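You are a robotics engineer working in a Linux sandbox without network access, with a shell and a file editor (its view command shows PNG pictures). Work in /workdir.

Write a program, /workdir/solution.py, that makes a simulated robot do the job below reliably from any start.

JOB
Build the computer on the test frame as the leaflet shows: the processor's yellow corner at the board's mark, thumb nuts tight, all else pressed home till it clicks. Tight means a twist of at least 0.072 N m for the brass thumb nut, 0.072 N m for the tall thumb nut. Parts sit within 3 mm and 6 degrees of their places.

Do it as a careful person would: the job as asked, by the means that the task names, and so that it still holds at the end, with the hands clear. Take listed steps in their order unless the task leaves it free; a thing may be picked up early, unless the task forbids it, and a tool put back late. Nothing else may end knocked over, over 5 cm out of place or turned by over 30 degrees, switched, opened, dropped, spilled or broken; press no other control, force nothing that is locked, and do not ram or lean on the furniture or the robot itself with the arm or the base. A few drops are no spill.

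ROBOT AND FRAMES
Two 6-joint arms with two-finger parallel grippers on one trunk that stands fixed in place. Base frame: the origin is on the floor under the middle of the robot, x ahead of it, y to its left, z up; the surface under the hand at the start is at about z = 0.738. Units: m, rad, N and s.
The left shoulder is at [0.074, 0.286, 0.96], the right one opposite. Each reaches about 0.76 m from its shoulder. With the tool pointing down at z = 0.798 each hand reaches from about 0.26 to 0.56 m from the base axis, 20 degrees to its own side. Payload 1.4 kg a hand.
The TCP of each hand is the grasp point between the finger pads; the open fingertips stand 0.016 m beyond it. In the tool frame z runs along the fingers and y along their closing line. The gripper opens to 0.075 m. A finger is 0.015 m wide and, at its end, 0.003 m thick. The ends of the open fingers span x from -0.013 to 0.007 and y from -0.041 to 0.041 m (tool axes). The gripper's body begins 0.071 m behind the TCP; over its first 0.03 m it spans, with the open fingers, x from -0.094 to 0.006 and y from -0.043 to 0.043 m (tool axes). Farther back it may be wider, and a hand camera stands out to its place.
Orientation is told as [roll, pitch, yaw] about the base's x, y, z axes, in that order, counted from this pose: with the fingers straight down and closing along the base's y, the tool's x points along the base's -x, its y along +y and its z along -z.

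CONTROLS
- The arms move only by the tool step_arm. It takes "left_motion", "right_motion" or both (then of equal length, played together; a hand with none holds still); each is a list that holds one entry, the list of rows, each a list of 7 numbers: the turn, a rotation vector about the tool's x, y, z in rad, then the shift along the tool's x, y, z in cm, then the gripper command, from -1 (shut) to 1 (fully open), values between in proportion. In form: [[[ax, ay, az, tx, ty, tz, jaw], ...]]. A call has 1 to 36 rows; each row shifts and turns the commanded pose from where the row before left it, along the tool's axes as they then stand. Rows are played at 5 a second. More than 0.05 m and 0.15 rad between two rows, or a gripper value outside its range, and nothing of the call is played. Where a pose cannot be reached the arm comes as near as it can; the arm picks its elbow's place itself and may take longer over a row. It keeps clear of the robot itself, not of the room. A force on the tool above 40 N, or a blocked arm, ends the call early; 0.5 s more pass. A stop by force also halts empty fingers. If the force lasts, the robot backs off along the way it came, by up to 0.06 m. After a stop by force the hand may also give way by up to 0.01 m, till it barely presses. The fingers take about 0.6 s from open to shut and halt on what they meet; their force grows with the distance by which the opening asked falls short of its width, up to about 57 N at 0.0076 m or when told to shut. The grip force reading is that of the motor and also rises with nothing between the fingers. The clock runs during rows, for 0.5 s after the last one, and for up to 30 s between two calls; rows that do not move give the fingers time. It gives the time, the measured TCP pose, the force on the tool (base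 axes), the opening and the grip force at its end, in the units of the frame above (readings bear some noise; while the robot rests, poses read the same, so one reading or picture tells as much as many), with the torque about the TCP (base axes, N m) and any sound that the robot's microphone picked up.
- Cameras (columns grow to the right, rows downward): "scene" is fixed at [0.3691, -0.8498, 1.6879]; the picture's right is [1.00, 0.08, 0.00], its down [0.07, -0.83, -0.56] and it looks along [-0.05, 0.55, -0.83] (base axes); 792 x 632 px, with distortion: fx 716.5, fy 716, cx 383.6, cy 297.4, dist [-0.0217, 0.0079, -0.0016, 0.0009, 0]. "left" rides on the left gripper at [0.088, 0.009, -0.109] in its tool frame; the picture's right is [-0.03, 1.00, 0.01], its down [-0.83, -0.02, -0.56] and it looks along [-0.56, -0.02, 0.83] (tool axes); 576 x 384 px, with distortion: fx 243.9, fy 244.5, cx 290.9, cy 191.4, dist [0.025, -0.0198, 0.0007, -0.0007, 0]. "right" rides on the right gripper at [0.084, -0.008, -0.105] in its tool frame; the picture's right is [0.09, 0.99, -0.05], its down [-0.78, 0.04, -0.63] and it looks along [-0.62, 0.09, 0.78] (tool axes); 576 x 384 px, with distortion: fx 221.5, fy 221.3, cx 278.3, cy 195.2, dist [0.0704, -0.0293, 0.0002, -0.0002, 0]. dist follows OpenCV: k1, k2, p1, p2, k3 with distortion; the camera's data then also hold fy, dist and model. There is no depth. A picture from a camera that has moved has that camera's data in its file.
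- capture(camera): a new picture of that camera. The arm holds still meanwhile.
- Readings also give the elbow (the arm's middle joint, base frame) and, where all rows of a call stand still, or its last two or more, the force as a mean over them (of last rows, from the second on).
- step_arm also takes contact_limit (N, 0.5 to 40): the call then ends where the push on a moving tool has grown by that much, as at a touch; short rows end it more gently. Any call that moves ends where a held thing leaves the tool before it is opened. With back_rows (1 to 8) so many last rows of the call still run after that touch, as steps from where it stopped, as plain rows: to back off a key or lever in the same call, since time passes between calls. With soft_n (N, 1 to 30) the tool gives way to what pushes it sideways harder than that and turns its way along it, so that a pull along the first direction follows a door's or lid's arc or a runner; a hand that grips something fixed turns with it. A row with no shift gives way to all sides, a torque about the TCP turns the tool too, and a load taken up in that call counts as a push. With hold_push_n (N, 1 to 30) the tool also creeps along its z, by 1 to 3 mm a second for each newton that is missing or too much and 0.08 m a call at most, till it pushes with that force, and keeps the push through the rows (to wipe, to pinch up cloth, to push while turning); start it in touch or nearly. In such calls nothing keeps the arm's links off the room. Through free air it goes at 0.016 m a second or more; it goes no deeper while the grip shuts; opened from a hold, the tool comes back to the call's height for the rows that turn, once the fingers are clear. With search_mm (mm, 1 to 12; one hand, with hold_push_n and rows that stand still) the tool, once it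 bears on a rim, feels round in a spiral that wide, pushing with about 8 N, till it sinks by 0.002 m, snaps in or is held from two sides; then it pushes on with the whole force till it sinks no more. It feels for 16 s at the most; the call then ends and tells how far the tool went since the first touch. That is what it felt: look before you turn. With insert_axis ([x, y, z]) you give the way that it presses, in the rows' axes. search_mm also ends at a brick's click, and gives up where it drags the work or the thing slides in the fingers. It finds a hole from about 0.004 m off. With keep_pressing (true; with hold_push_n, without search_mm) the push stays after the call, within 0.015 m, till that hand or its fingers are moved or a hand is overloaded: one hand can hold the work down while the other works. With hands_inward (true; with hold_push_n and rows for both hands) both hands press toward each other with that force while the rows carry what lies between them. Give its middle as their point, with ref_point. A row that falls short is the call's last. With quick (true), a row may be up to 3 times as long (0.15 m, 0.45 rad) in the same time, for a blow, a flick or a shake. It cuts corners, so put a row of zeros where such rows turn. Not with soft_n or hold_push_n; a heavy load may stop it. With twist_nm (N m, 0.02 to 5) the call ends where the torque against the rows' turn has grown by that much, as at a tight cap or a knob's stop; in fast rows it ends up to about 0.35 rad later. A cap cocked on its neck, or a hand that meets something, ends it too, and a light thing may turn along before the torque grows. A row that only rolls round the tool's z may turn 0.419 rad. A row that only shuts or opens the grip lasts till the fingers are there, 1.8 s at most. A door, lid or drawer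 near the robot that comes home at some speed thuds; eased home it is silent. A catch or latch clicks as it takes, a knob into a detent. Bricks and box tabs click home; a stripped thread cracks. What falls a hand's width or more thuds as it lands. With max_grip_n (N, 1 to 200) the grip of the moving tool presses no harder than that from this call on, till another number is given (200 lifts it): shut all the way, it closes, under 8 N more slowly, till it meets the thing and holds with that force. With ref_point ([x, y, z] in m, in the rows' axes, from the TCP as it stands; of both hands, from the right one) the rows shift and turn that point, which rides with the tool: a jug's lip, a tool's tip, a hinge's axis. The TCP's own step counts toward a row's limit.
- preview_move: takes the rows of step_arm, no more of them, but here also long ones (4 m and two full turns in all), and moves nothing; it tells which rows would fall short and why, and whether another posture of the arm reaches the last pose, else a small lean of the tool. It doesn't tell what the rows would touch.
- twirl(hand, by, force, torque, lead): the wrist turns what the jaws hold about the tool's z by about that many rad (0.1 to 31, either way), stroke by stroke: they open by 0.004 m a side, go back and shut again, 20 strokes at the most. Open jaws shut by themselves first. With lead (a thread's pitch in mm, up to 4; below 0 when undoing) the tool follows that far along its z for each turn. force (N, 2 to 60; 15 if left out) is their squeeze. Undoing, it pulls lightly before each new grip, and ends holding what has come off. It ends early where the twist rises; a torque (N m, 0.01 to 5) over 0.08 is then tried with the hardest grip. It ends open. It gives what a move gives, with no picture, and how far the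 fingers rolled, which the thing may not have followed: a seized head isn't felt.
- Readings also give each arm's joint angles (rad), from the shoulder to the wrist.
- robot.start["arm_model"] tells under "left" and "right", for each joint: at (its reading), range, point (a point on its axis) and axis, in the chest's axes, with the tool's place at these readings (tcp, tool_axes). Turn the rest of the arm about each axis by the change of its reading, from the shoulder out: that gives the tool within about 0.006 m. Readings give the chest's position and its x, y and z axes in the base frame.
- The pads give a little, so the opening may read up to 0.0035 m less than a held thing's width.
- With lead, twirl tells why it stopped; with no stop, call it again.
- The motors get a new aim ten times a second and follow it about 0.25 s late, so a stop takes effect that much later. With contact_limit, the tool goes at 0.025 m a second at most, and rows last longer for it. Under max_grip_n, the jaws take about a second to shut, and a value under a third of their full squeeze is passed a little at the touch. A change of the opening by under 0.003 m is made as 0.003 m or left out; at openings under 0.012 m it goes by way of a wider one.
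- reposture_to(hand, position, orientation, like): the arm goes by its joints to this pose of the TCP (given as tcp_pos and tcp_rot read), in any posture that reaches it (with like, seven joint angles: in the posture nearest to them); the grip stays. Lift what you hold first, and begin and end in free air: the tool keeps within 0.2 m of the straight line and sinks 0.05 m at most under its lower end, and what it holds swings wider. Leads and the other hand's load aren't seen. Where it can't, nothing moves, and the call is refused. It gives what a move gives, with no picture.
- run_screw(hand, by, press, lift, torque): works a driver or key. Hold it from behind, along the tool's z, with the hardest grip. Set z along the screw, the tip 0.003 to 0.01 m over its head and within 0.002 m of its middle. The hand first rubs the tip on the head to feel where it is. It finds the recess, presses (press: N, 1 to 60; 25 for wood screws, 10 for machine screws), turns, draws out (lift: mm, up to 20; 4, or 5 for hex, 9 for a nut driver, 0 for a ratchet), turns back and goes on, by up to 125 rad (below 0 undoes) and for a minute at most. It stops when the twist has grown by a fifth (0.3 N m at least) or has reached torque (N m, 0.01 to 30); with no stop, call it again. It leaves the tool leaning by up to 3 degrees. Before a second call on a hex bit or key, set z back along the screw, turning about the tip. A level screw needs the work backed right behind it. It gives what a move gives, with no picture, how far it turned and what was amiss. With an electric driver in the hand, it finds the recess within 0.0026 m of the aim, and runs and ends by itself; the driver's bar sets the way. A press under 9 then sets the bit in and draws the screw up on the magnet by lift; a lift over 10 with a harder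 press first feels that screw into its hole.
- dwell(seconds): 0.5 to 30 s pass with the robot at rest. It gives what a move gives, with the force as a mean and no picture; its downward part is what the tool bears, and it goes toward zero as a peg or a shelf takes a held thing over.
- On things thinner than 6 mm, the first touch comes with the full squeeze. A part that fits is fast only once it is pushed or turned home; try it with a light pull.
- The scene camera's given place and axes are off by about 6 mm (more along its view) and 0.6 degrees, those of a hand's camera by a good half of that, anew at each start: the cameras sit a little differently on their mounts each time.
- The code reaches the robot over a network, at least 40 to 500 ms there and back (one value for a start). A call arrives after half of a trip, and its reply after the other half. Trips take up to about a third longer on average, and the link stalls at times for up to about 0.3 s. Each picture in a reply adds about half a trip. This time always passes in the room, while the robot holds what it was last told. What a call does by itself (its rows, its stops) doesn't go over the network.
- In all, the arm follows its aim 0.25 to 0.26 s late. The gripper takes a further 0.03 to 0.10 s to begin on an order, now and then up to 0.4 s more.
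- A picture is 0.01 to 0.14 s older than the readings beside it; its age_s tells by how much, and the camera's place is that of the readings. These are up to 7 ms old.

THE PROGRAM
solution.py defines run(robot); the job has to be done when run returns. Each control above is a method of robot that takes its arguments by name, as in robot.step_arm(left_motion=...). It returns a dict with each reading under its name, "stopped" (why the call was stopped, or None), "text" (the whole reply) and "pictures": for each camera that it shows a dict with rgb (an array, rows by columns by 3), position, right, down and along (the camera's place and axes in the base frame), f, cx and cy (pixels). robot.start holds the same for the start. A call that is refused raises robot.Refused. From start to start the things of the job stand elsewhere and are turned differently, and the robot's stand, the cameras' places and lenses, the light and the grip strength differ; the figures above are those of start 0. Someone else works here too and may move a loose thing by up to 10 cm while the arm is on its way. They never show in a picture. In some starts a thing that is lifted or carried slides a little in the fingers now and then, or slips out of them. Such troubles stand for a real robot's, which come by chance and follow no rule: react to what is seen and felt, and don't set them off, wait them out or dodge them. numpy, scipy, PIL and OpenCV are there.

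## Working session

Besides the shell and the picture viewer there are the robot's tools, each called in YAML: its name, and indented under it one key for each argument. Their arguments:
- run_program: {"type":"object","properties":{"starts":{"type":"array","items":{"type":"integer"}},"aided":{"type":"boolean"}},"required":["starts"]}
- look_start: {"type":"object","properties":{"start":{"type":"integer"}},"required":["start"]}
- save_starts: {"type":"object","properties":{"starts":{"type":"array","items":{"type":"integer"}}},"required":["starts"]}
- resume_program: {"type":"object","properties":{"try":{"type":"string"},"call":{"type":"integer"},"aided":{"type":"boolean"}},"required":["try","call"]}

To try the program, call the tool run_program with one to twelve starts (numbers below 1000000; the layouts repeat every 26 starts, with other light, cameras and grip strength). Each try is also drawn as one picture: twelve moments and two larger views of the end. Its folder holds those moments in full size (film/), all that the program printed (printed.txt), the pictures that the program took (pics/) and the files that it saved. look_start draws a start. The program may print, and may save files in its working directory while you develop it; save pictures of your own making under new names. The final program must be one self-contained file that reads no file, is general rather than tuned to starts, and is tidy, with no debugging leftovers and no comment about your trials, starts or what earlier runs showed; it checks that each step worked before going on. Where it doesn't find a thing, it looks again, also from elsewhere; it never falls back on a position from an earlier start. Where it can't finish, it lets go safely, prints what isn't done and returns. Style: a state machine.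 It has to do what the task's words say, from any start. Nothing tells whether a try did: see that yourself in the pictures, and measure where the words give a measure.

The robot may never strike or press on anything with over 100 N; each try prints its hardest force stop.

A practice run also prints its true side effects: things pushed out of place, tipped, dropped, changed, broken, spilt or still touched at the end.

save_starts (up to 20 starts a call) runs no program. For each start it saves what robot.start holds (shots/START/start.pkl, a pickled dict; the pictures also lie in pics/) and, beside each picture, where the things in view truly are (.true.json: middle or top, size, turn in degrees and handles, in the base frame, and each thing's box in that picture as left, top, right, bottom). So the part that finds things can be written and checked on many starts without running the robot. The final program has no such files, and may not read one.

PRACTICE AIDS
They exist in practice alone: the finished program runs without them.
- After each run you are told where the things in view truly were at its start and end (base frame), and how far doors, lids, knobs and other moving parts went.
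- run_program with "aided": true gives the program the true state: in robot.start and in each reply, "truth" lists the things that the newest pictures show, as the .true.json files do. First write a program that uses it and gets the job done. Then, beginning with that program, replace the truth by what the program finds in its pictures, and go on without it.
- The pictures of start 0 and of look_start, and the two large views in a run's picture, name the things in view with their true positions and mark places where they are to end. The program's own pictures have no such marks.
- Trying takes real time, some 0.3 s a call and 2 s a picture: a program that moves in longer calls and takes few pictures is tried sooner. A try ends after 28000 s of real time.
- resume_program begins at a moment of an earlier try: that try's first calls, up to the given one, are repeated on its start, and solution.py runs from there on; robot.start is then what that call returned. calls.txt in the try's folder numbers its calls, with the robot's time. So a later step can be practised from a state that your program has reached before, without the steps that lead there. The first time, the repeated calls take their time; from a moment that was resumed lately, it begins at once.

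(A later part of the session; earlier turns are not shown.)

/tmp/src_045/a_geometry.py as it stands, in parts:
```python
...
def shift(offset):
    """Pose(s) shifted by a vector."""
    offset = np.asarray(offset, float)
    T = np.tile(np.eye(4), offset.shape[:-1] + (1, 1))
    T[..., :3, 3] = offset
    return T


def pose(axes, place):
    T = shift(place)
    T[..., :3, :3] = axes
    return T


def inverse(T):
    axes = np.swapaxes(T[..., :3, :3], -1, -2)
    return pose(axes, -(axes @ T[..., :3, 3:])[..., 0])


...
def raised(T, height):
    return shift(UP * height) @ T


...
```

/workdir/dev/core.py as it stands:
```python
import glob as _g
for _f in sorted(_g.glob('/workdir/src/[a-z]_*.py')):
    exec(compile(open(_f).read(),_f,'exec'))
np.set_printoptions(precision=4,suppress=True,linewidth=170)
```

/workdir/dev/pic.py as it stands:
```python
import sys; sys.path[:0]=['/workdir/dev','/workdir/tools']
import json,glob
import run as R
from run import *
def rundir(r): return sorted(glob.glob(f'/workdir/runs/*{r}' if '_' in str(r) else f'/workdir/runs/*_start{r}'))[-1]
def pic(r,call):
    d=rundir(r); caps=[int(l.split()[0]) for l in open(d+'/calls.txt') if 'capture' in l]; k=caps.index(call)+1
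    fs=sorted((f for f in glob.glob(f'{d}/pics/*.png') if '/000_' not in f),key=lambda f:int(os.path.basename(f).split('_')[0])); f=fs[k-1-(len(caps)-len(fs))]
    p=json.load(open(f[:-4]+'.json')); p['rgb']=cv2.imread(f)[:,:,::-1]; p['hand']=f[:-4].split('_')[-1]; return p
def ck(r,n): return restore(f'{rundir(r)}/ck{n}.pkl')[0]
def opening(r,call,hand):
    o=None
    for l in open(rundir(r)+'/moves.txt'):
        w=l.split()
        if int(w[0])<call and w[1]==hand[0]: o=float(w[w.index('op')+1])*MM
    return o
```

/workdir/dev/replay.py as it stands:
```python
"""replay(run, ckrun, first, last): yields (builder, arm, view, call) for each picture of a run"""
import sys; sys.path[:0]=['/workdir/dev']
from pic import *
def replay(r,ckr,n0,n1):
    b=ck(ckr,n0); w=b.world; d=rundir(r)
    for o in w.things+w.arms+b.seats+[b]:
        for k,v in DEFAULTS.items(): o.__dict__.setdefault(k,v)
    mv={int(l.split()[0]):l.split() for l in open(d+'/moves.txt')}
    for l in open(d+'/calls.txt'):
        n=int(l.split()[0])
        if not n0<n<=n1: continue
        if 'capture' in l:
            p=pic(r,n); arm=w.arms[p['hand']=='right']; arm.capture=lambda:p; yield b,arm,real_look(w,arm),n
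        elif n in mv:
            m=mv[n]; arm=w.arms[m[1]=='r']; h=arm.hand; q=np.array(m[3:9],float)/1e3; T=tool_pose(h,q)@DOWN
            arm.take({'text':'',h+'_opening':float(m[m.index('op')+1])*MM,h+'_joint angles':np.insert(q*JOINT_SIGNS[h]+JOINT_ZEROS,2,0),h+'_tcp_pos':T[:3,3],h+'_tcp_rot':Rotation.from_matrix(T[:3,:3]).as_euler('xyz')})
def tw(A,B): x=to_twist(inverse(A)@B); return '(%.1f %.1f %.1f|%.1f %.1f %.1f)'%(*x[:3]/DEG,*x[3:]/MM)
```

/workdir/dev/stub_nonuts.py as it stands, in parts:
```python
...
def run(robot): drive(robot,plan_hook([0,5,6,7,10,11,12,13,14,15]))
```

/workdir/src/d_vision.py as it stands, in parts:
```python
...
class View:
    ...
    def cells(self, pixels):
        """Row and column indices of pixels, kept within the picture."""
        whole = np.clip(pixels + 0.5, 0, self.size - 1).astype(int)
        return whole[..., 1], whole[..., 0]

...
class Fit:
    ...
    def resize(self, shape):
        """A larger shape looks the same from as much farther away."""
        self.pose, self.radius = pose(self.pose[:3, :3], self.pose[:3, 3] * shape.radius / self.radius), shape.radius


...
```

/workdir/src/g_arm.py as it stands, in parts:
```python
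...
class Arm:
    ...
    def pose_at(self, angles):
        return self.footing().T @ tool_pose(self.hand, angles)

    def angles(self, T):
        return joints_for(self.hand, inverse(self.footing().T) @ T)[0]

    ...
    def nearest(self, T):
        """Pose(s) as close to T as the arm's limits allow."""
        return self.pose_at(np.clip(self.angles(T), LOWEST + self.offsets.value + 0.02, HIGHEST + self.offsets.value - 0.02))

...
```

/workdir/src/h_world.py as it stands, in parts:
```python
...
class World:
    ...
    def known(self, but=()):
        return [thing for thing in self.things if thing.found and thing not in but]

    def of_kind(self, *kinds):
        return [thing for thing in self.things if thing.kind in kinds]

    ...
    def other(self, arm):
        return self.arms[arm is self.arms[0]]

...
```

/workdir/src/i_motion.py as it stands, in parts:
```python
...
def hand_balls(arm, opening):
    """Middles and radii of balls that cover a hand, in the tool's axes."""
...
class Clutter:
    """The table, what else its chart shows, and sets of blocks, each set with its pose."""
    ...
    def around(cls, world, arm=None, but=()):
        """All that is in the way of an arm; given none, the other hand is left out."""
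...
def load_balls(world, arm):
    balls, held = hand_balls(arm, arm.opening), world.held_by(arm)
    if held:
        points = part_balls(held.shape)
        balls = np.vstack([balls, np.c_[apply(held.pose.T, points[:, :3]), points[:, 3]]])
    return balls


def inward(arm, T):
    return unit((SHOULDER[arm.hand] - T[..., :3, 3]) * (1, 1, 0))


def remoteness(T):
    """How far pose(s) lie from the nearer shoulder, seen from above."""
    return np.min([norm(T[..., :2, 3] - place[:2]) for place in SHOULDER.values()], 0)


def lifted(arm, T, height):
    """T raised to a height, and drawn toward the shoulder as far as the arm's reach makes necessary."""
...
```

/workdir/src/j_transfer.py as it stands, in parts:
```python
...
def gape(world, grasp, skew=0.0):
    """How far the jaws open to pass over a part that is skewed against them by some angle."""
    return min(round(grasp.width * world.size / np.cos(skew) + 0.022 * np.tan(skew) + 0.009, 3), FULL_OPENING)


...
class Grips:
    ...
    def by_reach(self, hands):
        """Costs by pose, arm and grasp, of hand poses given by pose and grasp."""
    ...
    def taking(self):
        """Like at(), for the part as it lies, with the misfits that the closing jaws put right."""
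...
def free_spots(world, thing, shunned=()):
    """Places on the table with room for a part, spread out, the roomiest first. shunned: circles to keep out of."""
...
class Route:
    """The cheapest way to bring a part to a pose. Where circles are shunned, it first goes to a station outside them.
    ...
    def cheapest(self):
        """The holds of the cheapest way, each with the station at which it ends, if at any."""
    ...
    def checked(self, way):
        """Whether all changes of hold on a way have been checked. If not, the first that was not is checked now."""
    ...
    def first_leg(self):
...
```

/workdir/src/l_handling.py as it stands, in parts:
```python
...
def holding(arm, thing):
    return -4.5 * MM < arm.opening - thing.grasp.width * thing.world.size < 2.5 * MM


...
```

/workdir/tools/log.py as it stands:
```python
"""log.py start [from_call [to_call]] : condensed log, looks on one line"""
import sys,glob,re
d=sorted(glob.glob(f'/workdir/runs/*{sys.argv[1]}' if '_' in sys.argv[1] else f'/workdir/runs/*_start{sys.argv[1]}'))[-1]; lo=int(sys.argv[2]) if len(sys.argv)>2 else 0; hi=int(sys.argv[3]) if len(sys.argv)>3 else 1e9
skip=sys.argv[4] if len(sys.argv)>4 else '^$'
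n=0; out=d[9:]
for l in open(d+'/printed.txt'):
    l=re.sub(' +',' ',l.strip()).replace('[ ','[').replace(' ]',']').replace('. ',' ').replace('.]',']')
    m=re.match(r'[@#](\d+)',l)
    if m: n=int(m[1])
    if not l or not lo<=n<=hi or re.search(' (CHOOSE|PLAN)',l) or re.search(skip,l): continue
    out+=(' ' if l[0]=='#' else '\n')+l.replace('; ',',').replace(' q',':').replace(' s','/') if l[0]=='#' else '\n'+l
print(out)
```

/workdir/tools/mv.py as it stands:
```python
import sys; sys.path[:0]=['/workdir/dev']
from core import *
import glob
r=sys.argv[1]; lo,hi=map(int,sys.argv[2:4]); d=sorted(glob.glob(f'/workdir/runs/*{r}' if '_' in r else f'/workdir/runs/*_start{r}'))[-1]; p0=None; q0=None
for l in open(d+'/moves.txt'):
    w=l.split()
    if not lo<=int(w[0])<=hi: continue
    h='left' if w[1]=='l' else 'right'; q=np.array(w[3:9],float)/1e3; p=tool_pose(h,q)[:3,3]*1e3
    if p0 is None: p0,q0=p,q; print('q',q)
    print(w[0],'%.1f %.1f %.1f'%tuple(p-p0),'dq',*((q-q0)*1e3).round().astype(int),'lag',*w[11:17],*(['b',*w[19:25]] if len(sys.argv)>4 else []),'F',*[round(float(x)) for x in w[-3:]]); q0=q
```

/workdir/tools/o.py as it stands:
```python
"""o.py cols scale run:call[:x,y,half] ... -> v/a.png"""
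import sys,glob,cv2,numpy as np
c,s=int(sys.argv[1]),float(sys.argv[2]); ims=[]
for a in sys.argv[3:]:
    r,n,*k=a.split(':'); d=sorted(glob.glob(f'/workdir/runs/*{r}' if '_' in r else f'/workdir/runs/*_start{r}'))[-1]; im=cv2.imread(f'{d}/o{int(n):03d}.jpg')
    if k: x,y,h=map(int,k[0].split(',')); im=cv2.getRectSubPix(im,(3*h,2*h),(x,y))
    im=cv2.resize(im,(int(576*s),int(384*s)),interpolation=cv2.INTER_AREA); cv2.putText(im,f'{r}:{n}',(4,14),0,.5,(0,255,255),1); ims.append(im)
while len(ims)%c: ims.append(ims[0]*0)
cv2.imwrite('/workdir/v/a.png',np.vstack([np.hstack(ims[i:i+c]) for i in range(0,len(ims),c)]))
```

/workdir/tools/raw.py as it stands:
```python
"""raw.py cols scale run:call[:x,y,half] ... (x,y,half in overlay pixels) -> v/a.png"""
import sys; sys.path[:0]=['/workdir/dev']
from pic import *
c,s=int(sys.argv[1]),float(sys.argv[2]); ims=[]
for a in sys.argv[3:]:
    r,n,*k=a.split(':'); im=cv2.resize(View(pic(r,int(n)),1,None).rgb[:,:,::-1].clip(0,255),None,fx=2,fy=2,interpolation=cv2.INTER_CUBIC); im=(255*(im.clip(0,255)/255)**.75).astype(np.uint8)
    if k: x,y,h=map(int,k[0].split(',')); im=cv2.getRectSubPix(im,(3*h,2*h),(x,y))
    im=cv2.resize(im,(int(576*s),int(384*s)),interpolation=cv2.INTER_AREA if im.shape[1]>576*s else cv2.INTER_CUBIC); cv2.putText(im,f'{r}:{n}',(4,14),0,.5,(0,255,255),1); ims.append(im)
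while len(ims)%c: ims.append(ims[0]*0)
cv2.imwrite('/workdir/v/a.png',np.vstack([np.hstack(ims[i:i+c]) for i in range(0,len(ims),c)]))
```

run_program:
  starts: [280,289,274,283]
  aided: true

```text
start 280: the program ran to its end; ended at 1343 s after 907 calls; force stops 0; side effects: none; picture: runs/054_start280/film.png
truly, at the start (base frame, m): test frame middle [0.542, 0.063, 0.757], turned -71.0 degrees; mainboard middle [0.601, 0.475, 0.755], turned 53.0 degrees; processor middle [0.432, -0.152, 0.753], turned 75.0 degrees; heat sink middle [0.521, -0.136, 0.757], turned -81.0 degrees; brass thumb nut middle [0.586, -0.26, 0.746], turned -139.0 degrees; brass thumb nut middle [0.454, 0.283, 0.746], turned -147.0 degrees; brass thumb nut middle [0.517, 0.226, 0.746], turned 90.0 degrees; brass thumb nut middle [0.425, 0.311, 0.746], turned 20.0 degrees; storage module middle [0.468, 0.193, 0.747], turned -58.0 degrees; tall thumb nut middle [0.424, -0.051, 0.746], turned -86.0 degrees; tall thumb nut middle [0.414, -0.267, 0.746], turned -150.0 degrees; cooling fan middle [0.537, -0.331, 0.747], turned -151.0 degrees; fan guard middle [0.623, -0.36, 0.745], turned 61.0 degrees; memory module middle [0.654, -0.129, 0.759], turned 80.0 degrees; memory module middle [0.684, -0.134, 0.759], turned 80.0 degrees; network card middle [0.76, -0.178, 0.745], turned -45.0 degrees
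truly, at the end (base frame, m): test frame middle [0.542, 0.063, 0.757], turned -71.0 degrees; mainboard middle [0.542, 0.063, 0.779], turned -71.0 degrees; heat sink middle [0.551, 0.071, 0.789], turned -71.0 degrees; brass thumb nut middle [0.586, -0.26, 0.746], turned -139.0 degrees; brass thumb nut middle [0.454, 0.283, 0.746], turned -147.0 degrees; brass thumb nut middle [0.517, 0.226, 0.746], turned 90.0 degrees; brass thumb nut middle [0.425, 0.311, 0.746], turned 20.0 degrees; storage module middle [0.576, 0.008, 0.773], turned -71.0 degrees; tall thumb nut middle [0.424, -0.051, 0.746], turned -86.0 degrees; tall thumb nut middle [0.414, -0.267, 0.746], turned -150.0 degrees; cooling fan middle [0.551, 0.071, 0.807], turned -72.0 degrees; fan guard middle [0.551, 0.071, 0.814], turned 108.0 degrees; memory module middle [0.51, 0.052, 0.782], turned -71.0 degrees; memory module middle [0.489, 0.045, 0.782], turned -71.0 degrees; network card middle [0.522, 0.128, 0.788], turned -71.0 degrees; yellow boot stick middle [0.473, 0.04, 0.789], turned -71.0 degrees

start 289: the program ran to its end; ended at 784 s after 566 calls; force stops 0; side effects: none; picture: runs/054_start289/film.png
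truly, at the start (base frame, m): test frame middle [0.502, 0.043, 0.754], turned 158.0 degrees; mainboard middle [0.642, 0.385, 0.752], turned -113.0 degrees; processor middle [0.353, -0.167, 0.749], turned 110.0 degrees; heat sink middle [0.764, -0.36, 0.754], turned -78.0 degrees; brass thumb nut middle [0.358, 0.151, 0.743], turned 48.0 degrees; brass thumb nut middle [0.32, 0.167, 0.743], turned 1.0 degrees; brass thumb nut middle [0.459, 0.271, 0.743], turned 85.0 degrees; brass thumb nut middle [0.45, 0.342, 0.743], turned 13.0 degrees; storage module middle [0.435, -0.187, 0.744], turned 176.0 degrees; tall thumb nut middle [0.554, -0.312, 0.743], turned -165.0 degrees; tall thumb nut middle [0.366, -0.342, 0.743], turned 61.0 degrees; cooling fan middle [0.511, -0.391, 0.744], turned 4.0 degrees; fan guard middle [0.41, -0.462, 0.742], turned 41.0 degrees; memory module middle [0.568, -0.198, 0.756], turned 82.0 degrees; memory module middle [0.6, -0.203, 0.756], turned 82.0 degrees; network card middle [0.358, -0.259, 0.742], turned 119.0 degrees
truly, at the end (base frame, m): test frame middle [0.502, 0.043, 0.754], turned 158.0 degrees; mainboard middle [0.502, 0.043, 0.777], turned 158.0 degrees; heat sink middle [0.502, 0.031, 0.787], turned -21.0 degrees; brass thumb nut middle [0.358, 0.151, 0.743], turned 48.0 degrees; brass thumb nut middle [0.32, 0.167, 0.743], turned 1.0 degrees; brass thumb nut middle [0.459, 0.271, 0.743], turned 85.0 degrees; brass thumb nut middle [0.45, 0.342, 0.743], turned 13.0 degrees; storage module middle [0.437, 0.053, 0.77], turned 158.0 degrees; tall thumb nut middle [0.553, -0.31, 0.743], turned 109.0 degrees; tall thumb nut middle [0.366, -0.342, 0.743], turned 61.0 degrees; cooling fan middle [0.502, 0.031, 0.806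], turned 68.0 degrees; fan guard middle [0.502, 0.031, 0.813], turned 158.0 degrees; memory module middle [0.515, 0.075, 0.78], turned 158.0 degrees; memory module middle [0.523, 0.096, 0.78], turned 158.0 degrees; network card middle [0.565, 0.015, 0.786], turned 157.0 degrees; yellow boot stick middle [0.53, 0.112, 0.787], turned 157.0 degrees

start 274: the program ran to its end; ended at 354 s after 187 calls; force stops 0; side effects: none; picture: runs/054_start274/film.png
truly, at the start (base frame, m): test frame middle [0.53, 0.085, 0.767], turned -75.0 degrees; mainboard middle [0.57, 0.368, 0.764], turned 72.0 degrees; processor middle [0.707, -0.233, 0.762], turned -59.0 degrees; heat sink middle [0.454, -0.216, 0.766], turned -85.0 degrees; brass thumb nut middle [0.418, 0.37, 0.756], turned -21.0 degrees; brass thumb nut middle [0.425, -0.332, 0.756], turned -122.0 degrees; brass thumb nut middle [0.405, -0.401, 0.756], turned -76.0 degrees; brass thumb nut middle [0.417, 0.26, 0.756], turned -82.0 degrees; storage module middle [0.38, -0.213, 0.756], turned 42.0 degrees; tall thumb nut middle [0.397, 0.035, 0.755], turned -126.0 degrees; tall thumb nut middle [0.396, 0.307, 0.755], turned 41.0 degrees; cooling fan middle [0.427, -0.103, 0.756], turned 49.0 degrees; fan guard middle [0.56, -0.439, 0.754], turned 168.0 degrees; memory module middle [0.573, -0.127, 0.769], turned 79.0 degrees; memory module middle [0.61, -0.145, 0.769], turned -96.0 degrees; network card middle [0.531, -0.311, 0.754], turned -30.0 degrees
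truly, at the end (base frame, m): test frame middle [0.53, 0.085, 0.767], turned -75.0 degrees; mainboard middle [0.53, 0.086, 0.789], turned -75.0 degrees; processor middle [0.646, -0.355, 0.752], turned -59.0 degrees; heat sink middle [0.454, -0.216, 0.766], turned -85.0 degrees; brass thumb nut middle [0.418, 0.37, 0.756], turned -21.0 degrees; brass thumb nut middle [0.425, -0.332, 0.756], turned -122.0 degrees; brass thumb nut middle [0.405, -0.401, 0.756], turned -76.0 degrees; brass thumb nut middle [0.417, 0.26, 0.756], turned -82.0 degrees; storage module middle [0.38, -0.213, 0.756], turned 42.0 degrees; tall thumb nut middle [0.397, 0.035, 0.755], turned -126.0 degrees; tall thumb nut middle [0.396, 0.307, 0.755], turned 41.0 degrees; cooling fan middle [0.427, -0.103, 0.756], turned 49.0 degrees; fan guard middle [0.56, -0.439, 0.754], turned 168.0 degrees; memory module middle [0.573, -0.127, 0.769], turned 79.0 degrees; memory module middle [0.61, -0.145, 0.769], turned -96.0 degrees; network card middle [0.531, -0.311, 0.754], turned -30.0 degrees

start 283: the program ran to its end; ended at 267 s after 139 calls; force stops 0; side effects: none; picture: runs/054_start283/film.png
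truly, at the start (base frame, m): test frame middle [0.469, 0.077, 0.752], turned -2.0 degrees; mainboard middle [0.554, 0.351, 0.75], turned 7.0 degrees; processor middle [0.398, -0.119, 0.748], turned 99.0 degrees; heat sink middle [0.715, -0.247, 0.752], turned 69.0 degrees; brass thumb nut middle [0.338, 0.227, 0.74], turned 171.0 degrees; brass thumb nut middle [0.403, 0.423, 0.74], turned -65.0 degrees; brass thumb nut middle [0.342, -0.202, 0.74], turned 95.0 degrees; brass thumb nut middle [0.513, 0.463, 0.74], turned -157.0 degrees; storage module middle [0.41, -0.397, 0.741], turned 39.0 degrees; tall thumb nut middle [0.404, -0.252, 0.74], turned 62.0 degrees; tall thumb nut middle [0.363, 0.347, 0.74], turned -6.0 degrees; cooling fan middle [0.31, -0.298, 0.741], turned -76.0 degrees; fan guard middle [0.429, -0.326, 0.739], turned 144.0 degrees; memory module middle [0.553, -0.212, 0.754], turned 79.0 degrees; memory module middle [0.605, -0.218, 0.754], turned -113.0 degrees; network card middle [0.496, -0.064, 0.739], turned -23.0 degrees
truly, at the end (base frame, m): test frame middle [0.469, 0.077, 0.752], turned -2.0 degrees; mainboard middle [0.469, 0.078, 0.776], turned -2.0 degrees; processor middle [0.464, 0.09, 0.767], turned -2.0 degrees; heat sink middle [0.715, -0.247, 0.752], turned 69.0 degrees; brass thumb nut middle [0.338, 0.227, 0.74], turned 171.0 degrees; brass thumb nut middle [0.403, 0.423, 0.74], turned -65.0 degrees; brass thumb nut middle [0.513, 0.463, 0.74], turned -157.0 degrees; storage module middle [0.41, -0.397, 0.741], turned 39.0 degrees; tall thumb nut middle [0.363, 0.347, 0.74], turned -6.0 degrees; cooling fan middle [0.31, -0.298, 0.741], turned -76.0 degrees; fan guard middle [0.429, -0.326, 0.739], turned 144.0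 degrees; memory module middle [0.553, -0.212, 0.754], turned 79.0 degrees; memory module middle [0.605, -0.218, 0.754], turned -113.0 degrees; network card middle [0.496, -0.064, 0.739], turned -23.0 degrees; yellow boot stick middle [0.522, -0.238, 0.76], turned -113.0 degrees; chip carrier middle [0.399, -0.117, 0.74], turned -87.0 degrees
```

```bash
cd /workdir; python tools/brief.py 280 289 274 283
```

```text
054_start280
t0 : SURV@2 {scale 0.922 missing []}
t151 mainbo: TAKE@70 3.0 L50[0,74,21]= hcinf INSE@84 pk(11.4,0.4) CHEC@100 s(0°,1.4,0.8)
t208 proces: TAKE@101 5.9 R0[0,0,1]_L30[0,0,1]= <stopped in row 3 (right hand): the held thing left the tool;> {take: the right arm was stopped: stopped in row 3 (right hand): the he} RECO@112 FIND@120 {found [ 438. -146. 754.] up [-0. 0. 1.] w0.72 c175} TAKE@124 5.8 R0[0,0,1]_L30[0,0,1]= hc519 SET_@137 TAKE@148 2.2 L30[0,0,1]= <stopped in row 4 (left hand): the held thing left the tool; > {take: the left arm was stopped: stopped in row 4 (left hand): the held} RECO@165 FIND@171 {found [399. 21. 746.] up [0. 0. 1.] w0.77 c300} TAKE@175 1.6 L40[0,0,1]= hc210 INSE@190 pk(2.1,1.7) {witness 3.7} pk(1.6,1.9,1.8) CHEC@218 s(1°,0.1,0.4)
t384 storag: TAKE@219 4.0 L40[0,0,10]= hcinf INSE@234 pk(2.2) <snap> F24.0 CHEC@254
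t426 heat s: TAKE@254 2.1 R50[0,0,22]= {take: the heat sink lies otherwise than was thought} TAKE@257 2.5 R50[0,0,22]= hcinf INSE@269 pk(-0.4) CHEC@282 s(0°,0.4,0.2)
t466 coolin: TAKE@283 3.1 R45[0,0,8]= hcinf INSE@301 pk(0.9) F24.0 CHEC@321 s(5°,1.4,-0.8) s(4°,0.9,-0.5) s(3°,1.5,0.4) {check: the cooling fan does not sit on its seat} RECO@326 FIND@330 {found [550. 81. 810.] up [ 0. -0. 1.] w0.47 cinf} TAKE@334 1.0 L35[0,0,8]= hcinf INSE@355 pk(-0.2) F27.0 CHEC@377 s(3°,0.4,-0.0) s(1°,2.8,2.8) s(3°,2.1,0.8) {check: the cooling fan does not sit on its seat} RECO@382 FIND@386 {found [550. 81. 810.] up [ 0. -0. 1.] w0.48 cinf} TAKE@390 1.0 L35[0,0,8]= hcinf INSE@405 pk(5.3,0) F27.0 CHEC@429 s(3°,1.3,0.9) PRES@430 {presser L 30.0 0.0 1.1} <snap> F20.0 CHEC@448
t671 fan gu: TAKE@448 2.4 R45[0,0,8]= hcinf INSE@464 pk(2.1) <snap> F20.0 CHEC@483
t716 boot s: TAKE@483 3.8 R40[0,0,33]_L20[0,0,33]= {loose 77.0 0.2 11.1} hcinf SET_@500 {slide R 45.0 50.0 [-34.8 45. -77.9] inf 4.8 1.0}
t750 slotte: SLID@509
t776 memory: TAKE@525 13.3 R30[0,0,23]=L-90[45,0,19]=R130[-45,0,19]=L15[0,0,25]= {loose 71.3 -0.6 10.9} hc532 HAND@544 HAND@563 HAND@588 INSE@605 pk(5.9,2.7) <snap> F24.0 CHEC@629 TAKE@629 10.8 R30[0,0,23]=L-90[45,0,19]=R130[-45,0,19]=L20[0,0,23]= {loose 73.3 -0.1 11.3} hc430 HAND@643 HAND@665 HAND@684 INSE@702 {witness 2.7} pk(2) <snap> F20.0 CHEC@727
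t1078 boot s: TAKE@727 0.3 L20[0,0,33]= hcinf INSE@742 pk(8.7,8.4) {witness 5.6} pk(7.9) <snap> F15.0 CHEC@772 {drag [-67.4 -32.8] 14.0 4.5 56.0 22.7}
t1132 networ: DRAG@772 {down [3.2 0.4 4.9] [11.3, 1.1, 0.9]} {drawn [-68.3 -34.6 -0.2] [6.2, 1.5, 1.6]} FIND@783 {found [ 691. -195. 746.] up [1. 0. 0.] w0.80 c2703} TAKE@787 11.6 R140[4,26,22]=L20[0,-4,34]=~14 hc2703 HAND@803 INSE@819 pk(6.5,5.8) {witness 5.8} pk(6.3,0.7,6.1,2.5) <snap> F24.0 CHEC@863 TIDY@863 {slide R 45.0 50.0 [ 33.5 -80.2 34.7] inf 0.0 1.1}
t1277 slotte: SLID@863 <stopped in row 4 (right hand): the held thing left the tool;> {slide: the right arm was stopped: stopped in row 4 (right hand): the h} RECO@881 TIDY@889 {slide R 40.0 50.0 [ 45.6 -80.2 28.9] inf 0.3 1.6} SLID@889 TIDY@904 FINI@904 {All parts are fitted.} {END @907 t1343 real1336}
054_start289
t0 : SURV@2 {scale 0.944 missing []}
t143 mainbo: TAKE@70 7.5 L40[0,-36,6]= hcinf INSE@85 pk(0.6) CHEC@99 s(0°,0.9,0.4)
t193 proces: TAKE@100 1.0 L30[0,0,1]= hc458 INSE@120 pk(2.5,2.5) {witness 4.5} pk(1.9) CHEC@140 s(1°,1.1,1.0)
t238 storag: TAKE@141 0.4 R20[0,0,10]= hcinf INSE@157 pk(0.7) <snap> F15.0 CHEC@174
t277 heat s: TAKE@174 7.9 R50[0,-22,23]=~7 hcinf INSE@189 pk(11.7,0.3) CHEC@204 s(1°,1.0,0.4)
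t317 coolin: TAKE@205 1.8 R35[0,0,8]= hcinf INSE@223 pk(-0.9) <snap> F24.0 CHEC@247
t363 fan gu: TAKE@247 1.0 R35[0,0,8]= hcinf INSE@263 pk(2.3) <snap> F15.0 CHEC@280
t401 boot s: TAKE@280 4.3 R50[0,0,33]_L20[0,0,33]= {loose 59.6 -0.8 14.1} hcinf SET_@296
t435 memory: TAKE@305 8.6 R-40[-25,0,23]=L50[25,0,23]= {loose 75.7 0.1 13.9} hc487 HAND@322 INSE@342 {witness 2.3} pk(2.6) <snap> F24.0 CHEC@370 TAKE@370 9.3 R-35[-45,0,25]=L50[0,0,23]= {loose 72.8 1.3 12.2} hc332 HAND@389 INSE@408 {witness 2.3} pk(2.1) <snap> F20.0 CHEC@434
t613 boot s: TAKE@434 0.3 L20[0,0,33]= hcinf INSE@449 pk(11.3,11.3) {witness 6.7} pk(9.1,8.2) <snap> F15.0 CHEC@482
t670 networ: TAKE@482 14.4 R90[4,26,22]_L140[4,26,22]=R50[0,-5,36]= hc7890 SET_@496 TAKE@506 9.8 L140[4,26,22]=R50[0,-5,36]= hc7890 HAND@523 INSE@540 pk(2) <snap> F24.0 CHEC@562 TIDY@562 FINI@562 {All parts are fitted.} {END @566 t784 real837}
054_start274
t0 : SURV@2 {scale 0.936 missing ['memory module', 'memory module', 'boot stick']}
t152 mainbo: TAKE@70 2.8 L50[0,74,21]= hcinf INSE@82 pk(1.3) CHEC@94 s(0°,1.6,1.4)
t199 proces: TAKE@95 3.1 R50[0,0,1]= {take: no clear way for the right hand} RECO@96 FIND@100 {find: no clear way for the right hand} RECO@100 FIND@104 {find: no clear way for the right hand} RECO@104 FIND@108 {found [ 698. -237. 765.] up [-0. -0. 1.] w0.61 c61} TAKE@116 4.6 R50[0,-8,1]= hc234 INSE@133 {insert: no clear way for the right hand} RECO@133 {plan: no way leads on with the processor as it sat in the fingers} RECO@144 FIND@149 {found [ 637. -360. 764.] up [-0. -0. 1.] w0.81 c258} TAKE@153 3.0 R40[0,0,1]= {take: the processor lies otherwise than was thought} TAKE@155 2.9 R40[0,0,1]= <stopped in row 3 (right hand): the held thing left the tool;> {take: the right arm was stopped: stopped in row 3 (right hand): the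 he} RECO@169 FIND@175 {found [ 640. -361. 754.] up [-0. 0. 1.] w0.54 c86} {drag} {plan: no way brings the processor to its seat} RECO@183 {END @187 t354 real299}
054_start283
t0 : SURV@2 {scale 0.998 missing []}
t158 mainbo: TAKE@70 0.3 L20[0,74,21]= hcinf INSE@83 pk(0.4) CHEC@94 s(0°,0.6,0.2)
t202 proces: TAKE@95 1.7 L40[0,0,1]= hc479 INSE@114 pk(0.4) CHEC@125 s(1°,0.8,0.6) {plan: no way brings the storage module to its seat}
t245 storag: RECO@126 FIND@130 {found [ 414. -389. 745.] up [0. 0. 1.] w0.49 cinf} {plan: no way brings the storage module to its seat} RECO@135 {END @139 t267 real250}
```

```bash
cd /workdir && cat > dev/why.py <<'E'
import sys; sys.path[:0]=['/workdir/dev']
from replay import *
def why_travel(w,arm,goal):
    clutter, balls, start = Clutter.around(w, arm), load_balls(w, arm), arm.T
    print('ends',clutter.gap(np.array([start, goal]), balls),start[:3,3],goal[:3,3],arm.angles(start).round(2),arm.angles(goal).round(2),'other',w.other(arm).T[:3,3])
    bulge=np.clip(2 - abs(np.linspace(-2, 2, 25)), 0, 1)[:, None]; names=['trunk']+[t.kind.name for t in w.known() if t.parent is not arm]+['hand','arm']
    for tuck, height in itertools.product((0, 0.14), w.level + np.array([0, 0.14])):
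        up, over = lifted(arm, start, height), lifted(arm, goal, height)
        across = arm.pose_at(np.linspace(arm.angles(up), arm.angles(over), 25))
        across = arm.nearest(shift(tuck * bulge * inward(arm, across)) @ across)
        g=clutter.gap(across, balls); k=g.argmin()
        print(tuck,round(height,2),k,round(g[k]*1e3),'chart',round(Clutter(-9,[],w.chart).gap(across[k],balls)*1e3),[(names[i],round(x*1e3)) for i,G in enumerate(clutter.groups) for x in [Clutter(-9,[G]).gap(across[k],balls)] if x<.02])
def chart_im(w,s=3):
    c=w.chart; im=np.zeros((*c.SHAPE,3),np.uint8); im[c.to_edge>0]=(90,150,190); im[c.to_strange<0]=(0,0,255)
    for t in w.known(): cv2.circle(im,tuple(int(x) for x in c.cells(t.middle)[::-1]),1,(255,255,255) if t.kind is not TRAY else (255,0,0),-1)
    return cv2.resize(im[20:130,30:190][::-1,::-1],None,fx=s,fy=s,interpolation=0)
def why_route(w,t,T):
    r=Route(w,t,T); G=r.grips; H=(T@t.kind.turns)[:,None]@G.tools; c=G.by_reach(H)
    print('taking',r.taking.min(1),'ending',r.ending.min(1),'by reach',c.min((0,2)),'places',len(r.places),'r',remoteness(T),'leg',r.first_leg() and t.note)
    names=['trunk']+[o.kind.name for o in w.known([t])]
    for p,a,g in np.argwhere(np.isfinite(c))[np.argsort(c[np.isfinite(c)])][:6]:
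        gr=G.grasps[g]; balls=hand_balls(w.arms[a],gape(w,gr))
        print('LR'[a],round(gr.lean/DEG),gr.point*1e3,gr.width,'%.1f take %.1f'%(c[p,a,g],r.taking[a,g]),'chart',round(Clutter(-9,[],w.chart).gap(H[p,g],balls)*1e3),[(names[i],round(x*1e3,1)) for i,GG in enumerate(G.clutter.groups) for x in [float(Clutter(-9,[GG]).gap(H[p,g],balls))] if x<.002])
E
cat > /tmp/a.py <<'E'
import sys; sys.path[:0]=['/workdir/dev']
from why import *
b=ck(283,126); w=b.world; why_route(w,w.of_kind(STORAGE)[0],b.seats[6].T); i1=chart_im(w,2)
b=ck(274,133); w=b.world; t=b.thing; why_travel(w,t.parent,raised(b.seat.T,.018)@inverse(t.pose.T)); print(w.of_kind(TRAY)[0].middle,w.of_kind(TRAY)[0].weight)
top=np.hstack([i1,chart_im(w,2),cv2.resize(pic(274,66)['rgb'][:,:,::-1],(330,220),interpolation=cv2.INTER_AREA)])
import subprocess; subprocess.run('python tools/log.py 280 101 112;python tools/log.py 280 148 165; python tools/log.py 274 155 169',shell=True)
cv2.imwrite('v/b.png',top)
E
python /tmp/a.py
```

```text
runs/054_start280 #101 l test:67/4,mainb:60/0
sits [-5.6 -2.4 -0.1 -1.3 -0.5 0.8]
@101 t208 real205 TAKE processor 5.9 R0[0,0,1]_L30[0,0,1]= #103 r heat:70/7,mainb:73/2,slott:76/1,proce:70/3 #105 r proce:75/4 #108 r proce:76/2 #111 r proce:76/1
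!! 112 ['stopped in row 3 (right hand): the held thing left the tool; the commanded pose is now the measured one']
take: the right arm was stopped: stopped in row 3 (right hand): the held thing left the tool; the commanded pose is now the measured one
@112 t224 real214 RECOVER processor
runs/054_start280 #148 r proce:80/1
@148 t277 real251 TAKE processor 2.2 L30[0,0,1]= #152 l mainb:59/2,heat:71/5,proce:74/1 #154 l proce:68/2 #159 l proce:63/2 #164 l proce:63/1
!! 165 ['stopped in row 4 (left hand): the held thing left the tool; the commanded pose is now the measured one']
take: the left arm was stopped: stopped in row 4 (left hand): the held thing left the tool; the commanded pose is now the measured one
@165 t304 real267 RECOVER processor
runs/054_start274 #155 r fan g -,netwo:79/3,proce:60/59
take: the processor lies otherwise than was thought
@155 t307 real267 TAKE processor 2.9 R40[0,0,1]= #157 r fan g -,netwo:78/2,proce:62/12 #159 r proce:60/7 #161 r proce:62/6 #168 r proce:65/9
!! 169 ['stopped in row 3 (right hand): the held thing left the tool; the commanded pose is now the measured one']
take: the right arm was stopped: stopped in row 3 (right hand): the held thing left the tool; the commanded pose is now the measured one
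@169 t321 real277 RECOVER processor
taking [  inf 0.007] ending [0.7401 4.4168] by reach [0.2798 1.5984] places 96 r 0.510137880924727 leg None
L -30 [ 0.   0.  10.5] 0.022 0.3 take inf chart 30 [('mainboard', -5.6)]
L -30 [ 0.   0.  10.5] 0.022 0.3 take inf chart 30 [('mainboard', -5.6)]
L -20 [ 0.   0.  10.5] 0.022 0.3 take inf chart 30 [('mainboard', -4.5)]
L -20 [ 0.   0.  10.5] 0.022 0.3 take inf chart 30 [('mainboard', -4.5)]
L -40 [ 0.   0.  10.5] 0.022 0.5 take inf chart 30 [('mainboard', -11.8)]
L -40 [ 0.   0.  10.5] 0.022 0.5 take inf chart 30 [('mainboard', -11.8)]
ends [0.008  0.0156] [ 0.6861 -0.2452  0.8048] [0.5219 0.0844 0.8143] [ 0.    1.1  -0.48 -1.39  0.39  0.35] [ 0.77  0.95 -0.26 -1.47 -0.38 -0.36] other [0.1789 0.4846 0.9913]
0 0.75 4 -45 chart -45 []
0 0.89 4 -45 chart -45 []
0.14 0.75 3 -25 chart -25 []
0.14 0.89 3 -25 chart -25 []
[0.8033 0.2934 0.758 ] 0.5620381679022783
```

View /workdir/v/b.png

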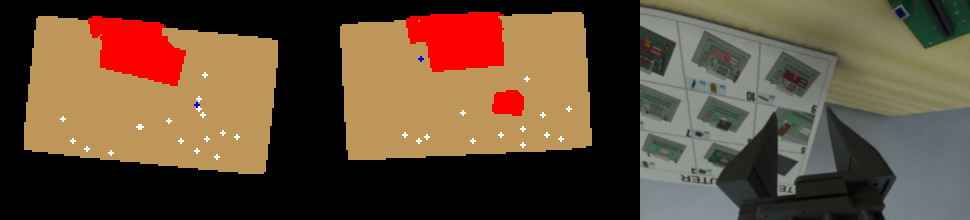

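```bash
cd /workdir && cat > /tmp/a.py <<'E'
import sys; sys.path[:0]=['/workdir/dev']
from why import *
b=ck(283,126); w=b.world; t=w.of_kind(STORAGE)[0]; r=Route(w,t,b.seats[6].T)
print((free_spots(w,t)[:,:2]*100).round().astype(int).tolist())
print([( 'LR'[a],round(r.grips.grasps[g].lean/DEG),r.grips.grasps[g].width,round(r.ending[a,g],1)) for a,g in np.argwhere(np.isfinite(r.ending)) if a==1])
H=r.holding[:-1].reshape(16,6,2,-1); print(H.min((1,3)).round(1).tolist())
E
python /tmp/a.py; python tools/mv.py 280 106 113 | cut -c1-120; grep -E "^(109|110|112|162|163|165) " runs/054_start280/moves.txt | grep -o "^[0-9]*\|op.*" | tr '\n' ' '; grep -E "^(16[5-9]) " runs/054_start274/moves.txt | grep -o "^[0-9]*\|op.*" | tr '\n' ' '; python tools/o.py 3 0.7 280:111:576,360,130 280:164:576,360,130 274:168:576,360,130; cp v/a.png v/b.png;  python tools/raw.py 3 0.7 280:111:576,360,130 280:164:576,360,130 274:168:576,360,130; python -c "
import cv2,numpy as np
cv2.imwrite('v/a.png',np.vstack([cv2.imread('v/b.png'),cv2.imread('v/a.png')]))"
```

```text
[[44, 28], [52, 28], [48, 36], [64, 26], [36, -42], [54, -38], [58, 36], [64, -36], [46, -46], [60, -48], [64, 46], [44, 56], [56, 56], [64, 14], [60, -6], [64, 6]]
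[('R', 50, 0.022, np.float64(4.4)), ('R', 50, 0.022, np.float64(4.4)), ('R', 50, 0.022, np.float64(5.0)), ('R', 50, 0.022, np.float64(5.0))]
[[0.0, 1.9], [0.0, inf], [0.0, inf], [0.5, inf], [inf, 0.0], [inf, 0.0], [0.2, inf], [inf, 0.5], [inf, 0.0], [inf, 0.5], [0.5, inf], [0.0, inf], [0.3, inf], [0.5, 3.6], [1.0, 0.5], [0.8, 1.5]]
q [ 0.303  0.893 -0.165 -0.676  0.019 -0.611]
106 0.0 0.0 0.0 dq 0 0 0 0 0 0 lag -7 13 14 -12 9 9 F 2 1 1
107 -0.9 -0.9 -1.7 dq -1 1 6 -5 -1 0 lag -8 13 11 -11 9 9 F 2 1 2
109 -1.3 -0.6 -1.2 dq 1 -1 0 2 0 0 lag -2 -4 5 -6 0 2 F 0 0 0
110 -1.1 -0.5 -1.3 dq 0 0 0 -1 0 0 lag -3 -3 4 -5 0 3 F 0 0 0
112 -0.9 -0.9 13.1 dq -1 -26 -14 41 0 0 lag -2 -49 -18 44 0 6 F -6 -2 1
113 167.5 257.9 52.5 dq -494 103 -202 -529 -765 -235 lag 6 -19 1 17 -13 -10 F 1 -1 0
109 op 46.1 F -0.3 -0.1 0.0 110 op 36.4 F -0.4 0.1 -0.3 112 op 4.3 F -6.5 -2.0 0.6 162 op 46.1 F 0.7 -0.2 -0.6 163 op 36.2 F -0.3 -0.3 0.0 165 op 13.1 F -1.3 1.6 -0.3 165 op 46.7 F 3.8 -1.7 2.2 166 op 46.7 F -8.2 2.0 2.3 167 op 34.0 F 2.7 -1.1 -0.5 169 op 14.5 F -6.7 1.4 -0.4 
```

View /workdir/v/a.png

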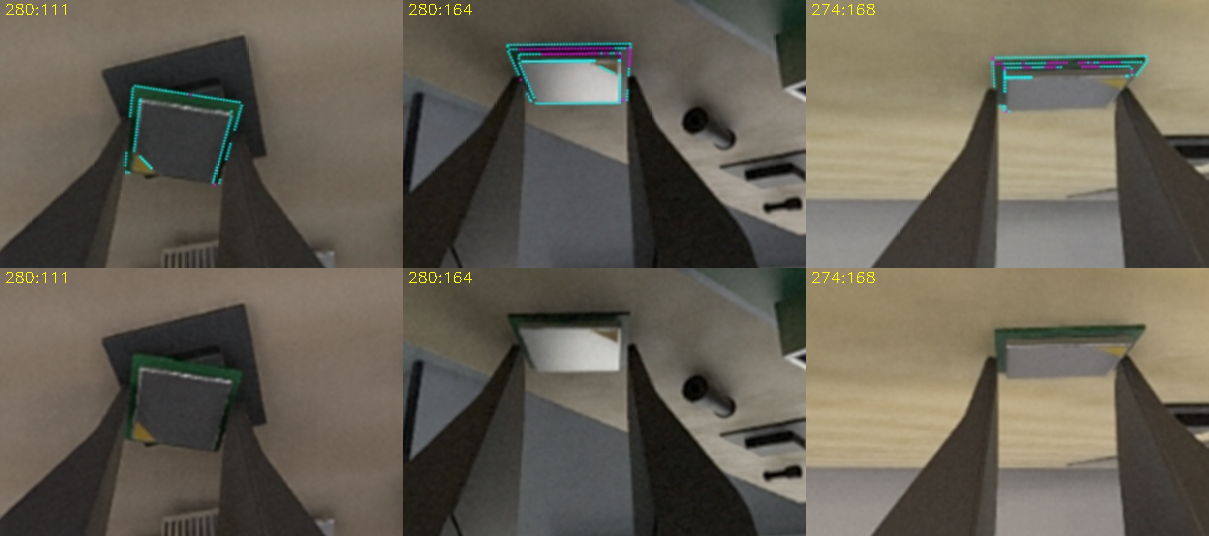

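```bash
cd /workdir && cat > /tmp/a.py <<'E'
import sys; sys.path[:0]=['/workdir/dev']
from why import *
b=ck(283,126); w=b.world; t=w.of_kind(STORAGE)[0]; r=Route(w,t,b.seats[6].T)
nm=lambda k:'LR'[k//r.count]+str(round(r.grips.grasps[k%r.count].lean/DEG))+'w'*(r.grips.grasps[k%r.count].width>.03)
print('end',sorted({nm(k) for k in np.flatnonzero(np.isfinite(r.ending))}),'take',sorted({nm(k) for k in np.flatnonzero(np.isfinite(r.taking))}))
for i in range(40):
    way=r.cheapest(); print(round(r.cost,1),[(nm(h),s and int(s)//6) for h,s in way],end='; ')
    if r.checked(way): break
for s in (5,7,9): print(s,sorted({nm(k) for k in np.flatnonzero(np.isfinite(r.holding[6*s:6*s+6].min(0)))}))
E
python /tmp/a.py
```

```text
end ['L-10', 'L0', 'L10', 'L10w', 'L20', 'L20w', 'L30', 'L30w', 'L40', 'L40w', 'L50', 'R50'] take ['R-10', 'R-10w', 'R-20', 'R-20w', 'R-30', 'R-30w', 'R0', 'R0w', 'R10', 'R10w', 'R20', 'R20w', 'R30', 'R30w', 'R40', 'R40w']
7.6 [('R40', 14), ('L50', None)]; 7.7 [('R0', 4), ('R50', None)]; 7.7 [('R0', 4), ('R50', None)]; 7.7 [('R0', 4), ('R50', None)]; 7.7 [('R0', 4), ('R50', None)]; 7.7 [('R0', 8), ('R50', None)]; 7.7 [('R0', 8), ('R50', None)]; 7.7 [('R0', 8), ('R50', None)]; 7.7 [('R0', 8), ('R50', None)]; 7.7 [('R0', 8), ('R50', None)]; 7.7 [('R0', 8), ('R50', None)]; 7.7 [('R-10', 5), ('R50', None)]; 7.9 [('R20', 5), ('R50', None)]; 7.9 [('R20', 5), ('R50', None)]; 7.9 [('R20', 5), ('R50', None)]; 7.9 [('R20', 5), ('R50', None)]; 8.0 [('R0', 4), ('R50', None)]; 8.0 [('R40w', 14), ('L50', None)]; 8.1 [('R-10', 5), ('R50', None)]; 8.3 [('R40w', 14), ('L50', None)]; 8.4 [('R0', 4), ('R50', None)]; 8.4 [('R30', 9), ('R50', None)]; 8.6 [('R30', 9), ('R50', None)]; 8.6 [('R40', 14), ('L40w', None)]; 8.7 [('R40', 7), ('R50', None)]; 8.7 [('R40', 7), ('R50',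 None)]; 8.7 [('R40', 9), ('R50', None)]; 8.7 [('R40', 14), ('R50', None)]; 8.7 [('R40', 7), ('R50', None)]; 9.0 [('R40', 9), ('R50', None)]; 10.6 [('R40w', 7), ('R50', None)]; 11.9 [('R40w', 14), ('L60w', 0), ('L-10', None)]; 12.1 [('R30w', 9), ('R60w', 0), ('L-10', None)]; 12.2 [('R30w', 9), ('R60w', 0), ('L-10', None)]; 12.5 [('R40w', 7), ('R60w', 0), ('L-10', None)]; 12.5 [('R40w', 7), ('R60w', 0), ('L-10', None)]; inf []; 5 ['R-10', 'R-10w', 'R-20', 'R-20w', 'R-30', 'R-30w', 'R0', 'R0w', 'R10', 'R10w', 'R20', 'R20w', 'R30', 'R30w', 'R40', 'R40w']
7 ['R20', 'R30', 'R30w', 'R40', 'R40w']
9 ['R20', 'R30', 'R30w', 'R40', 'R40w']
```

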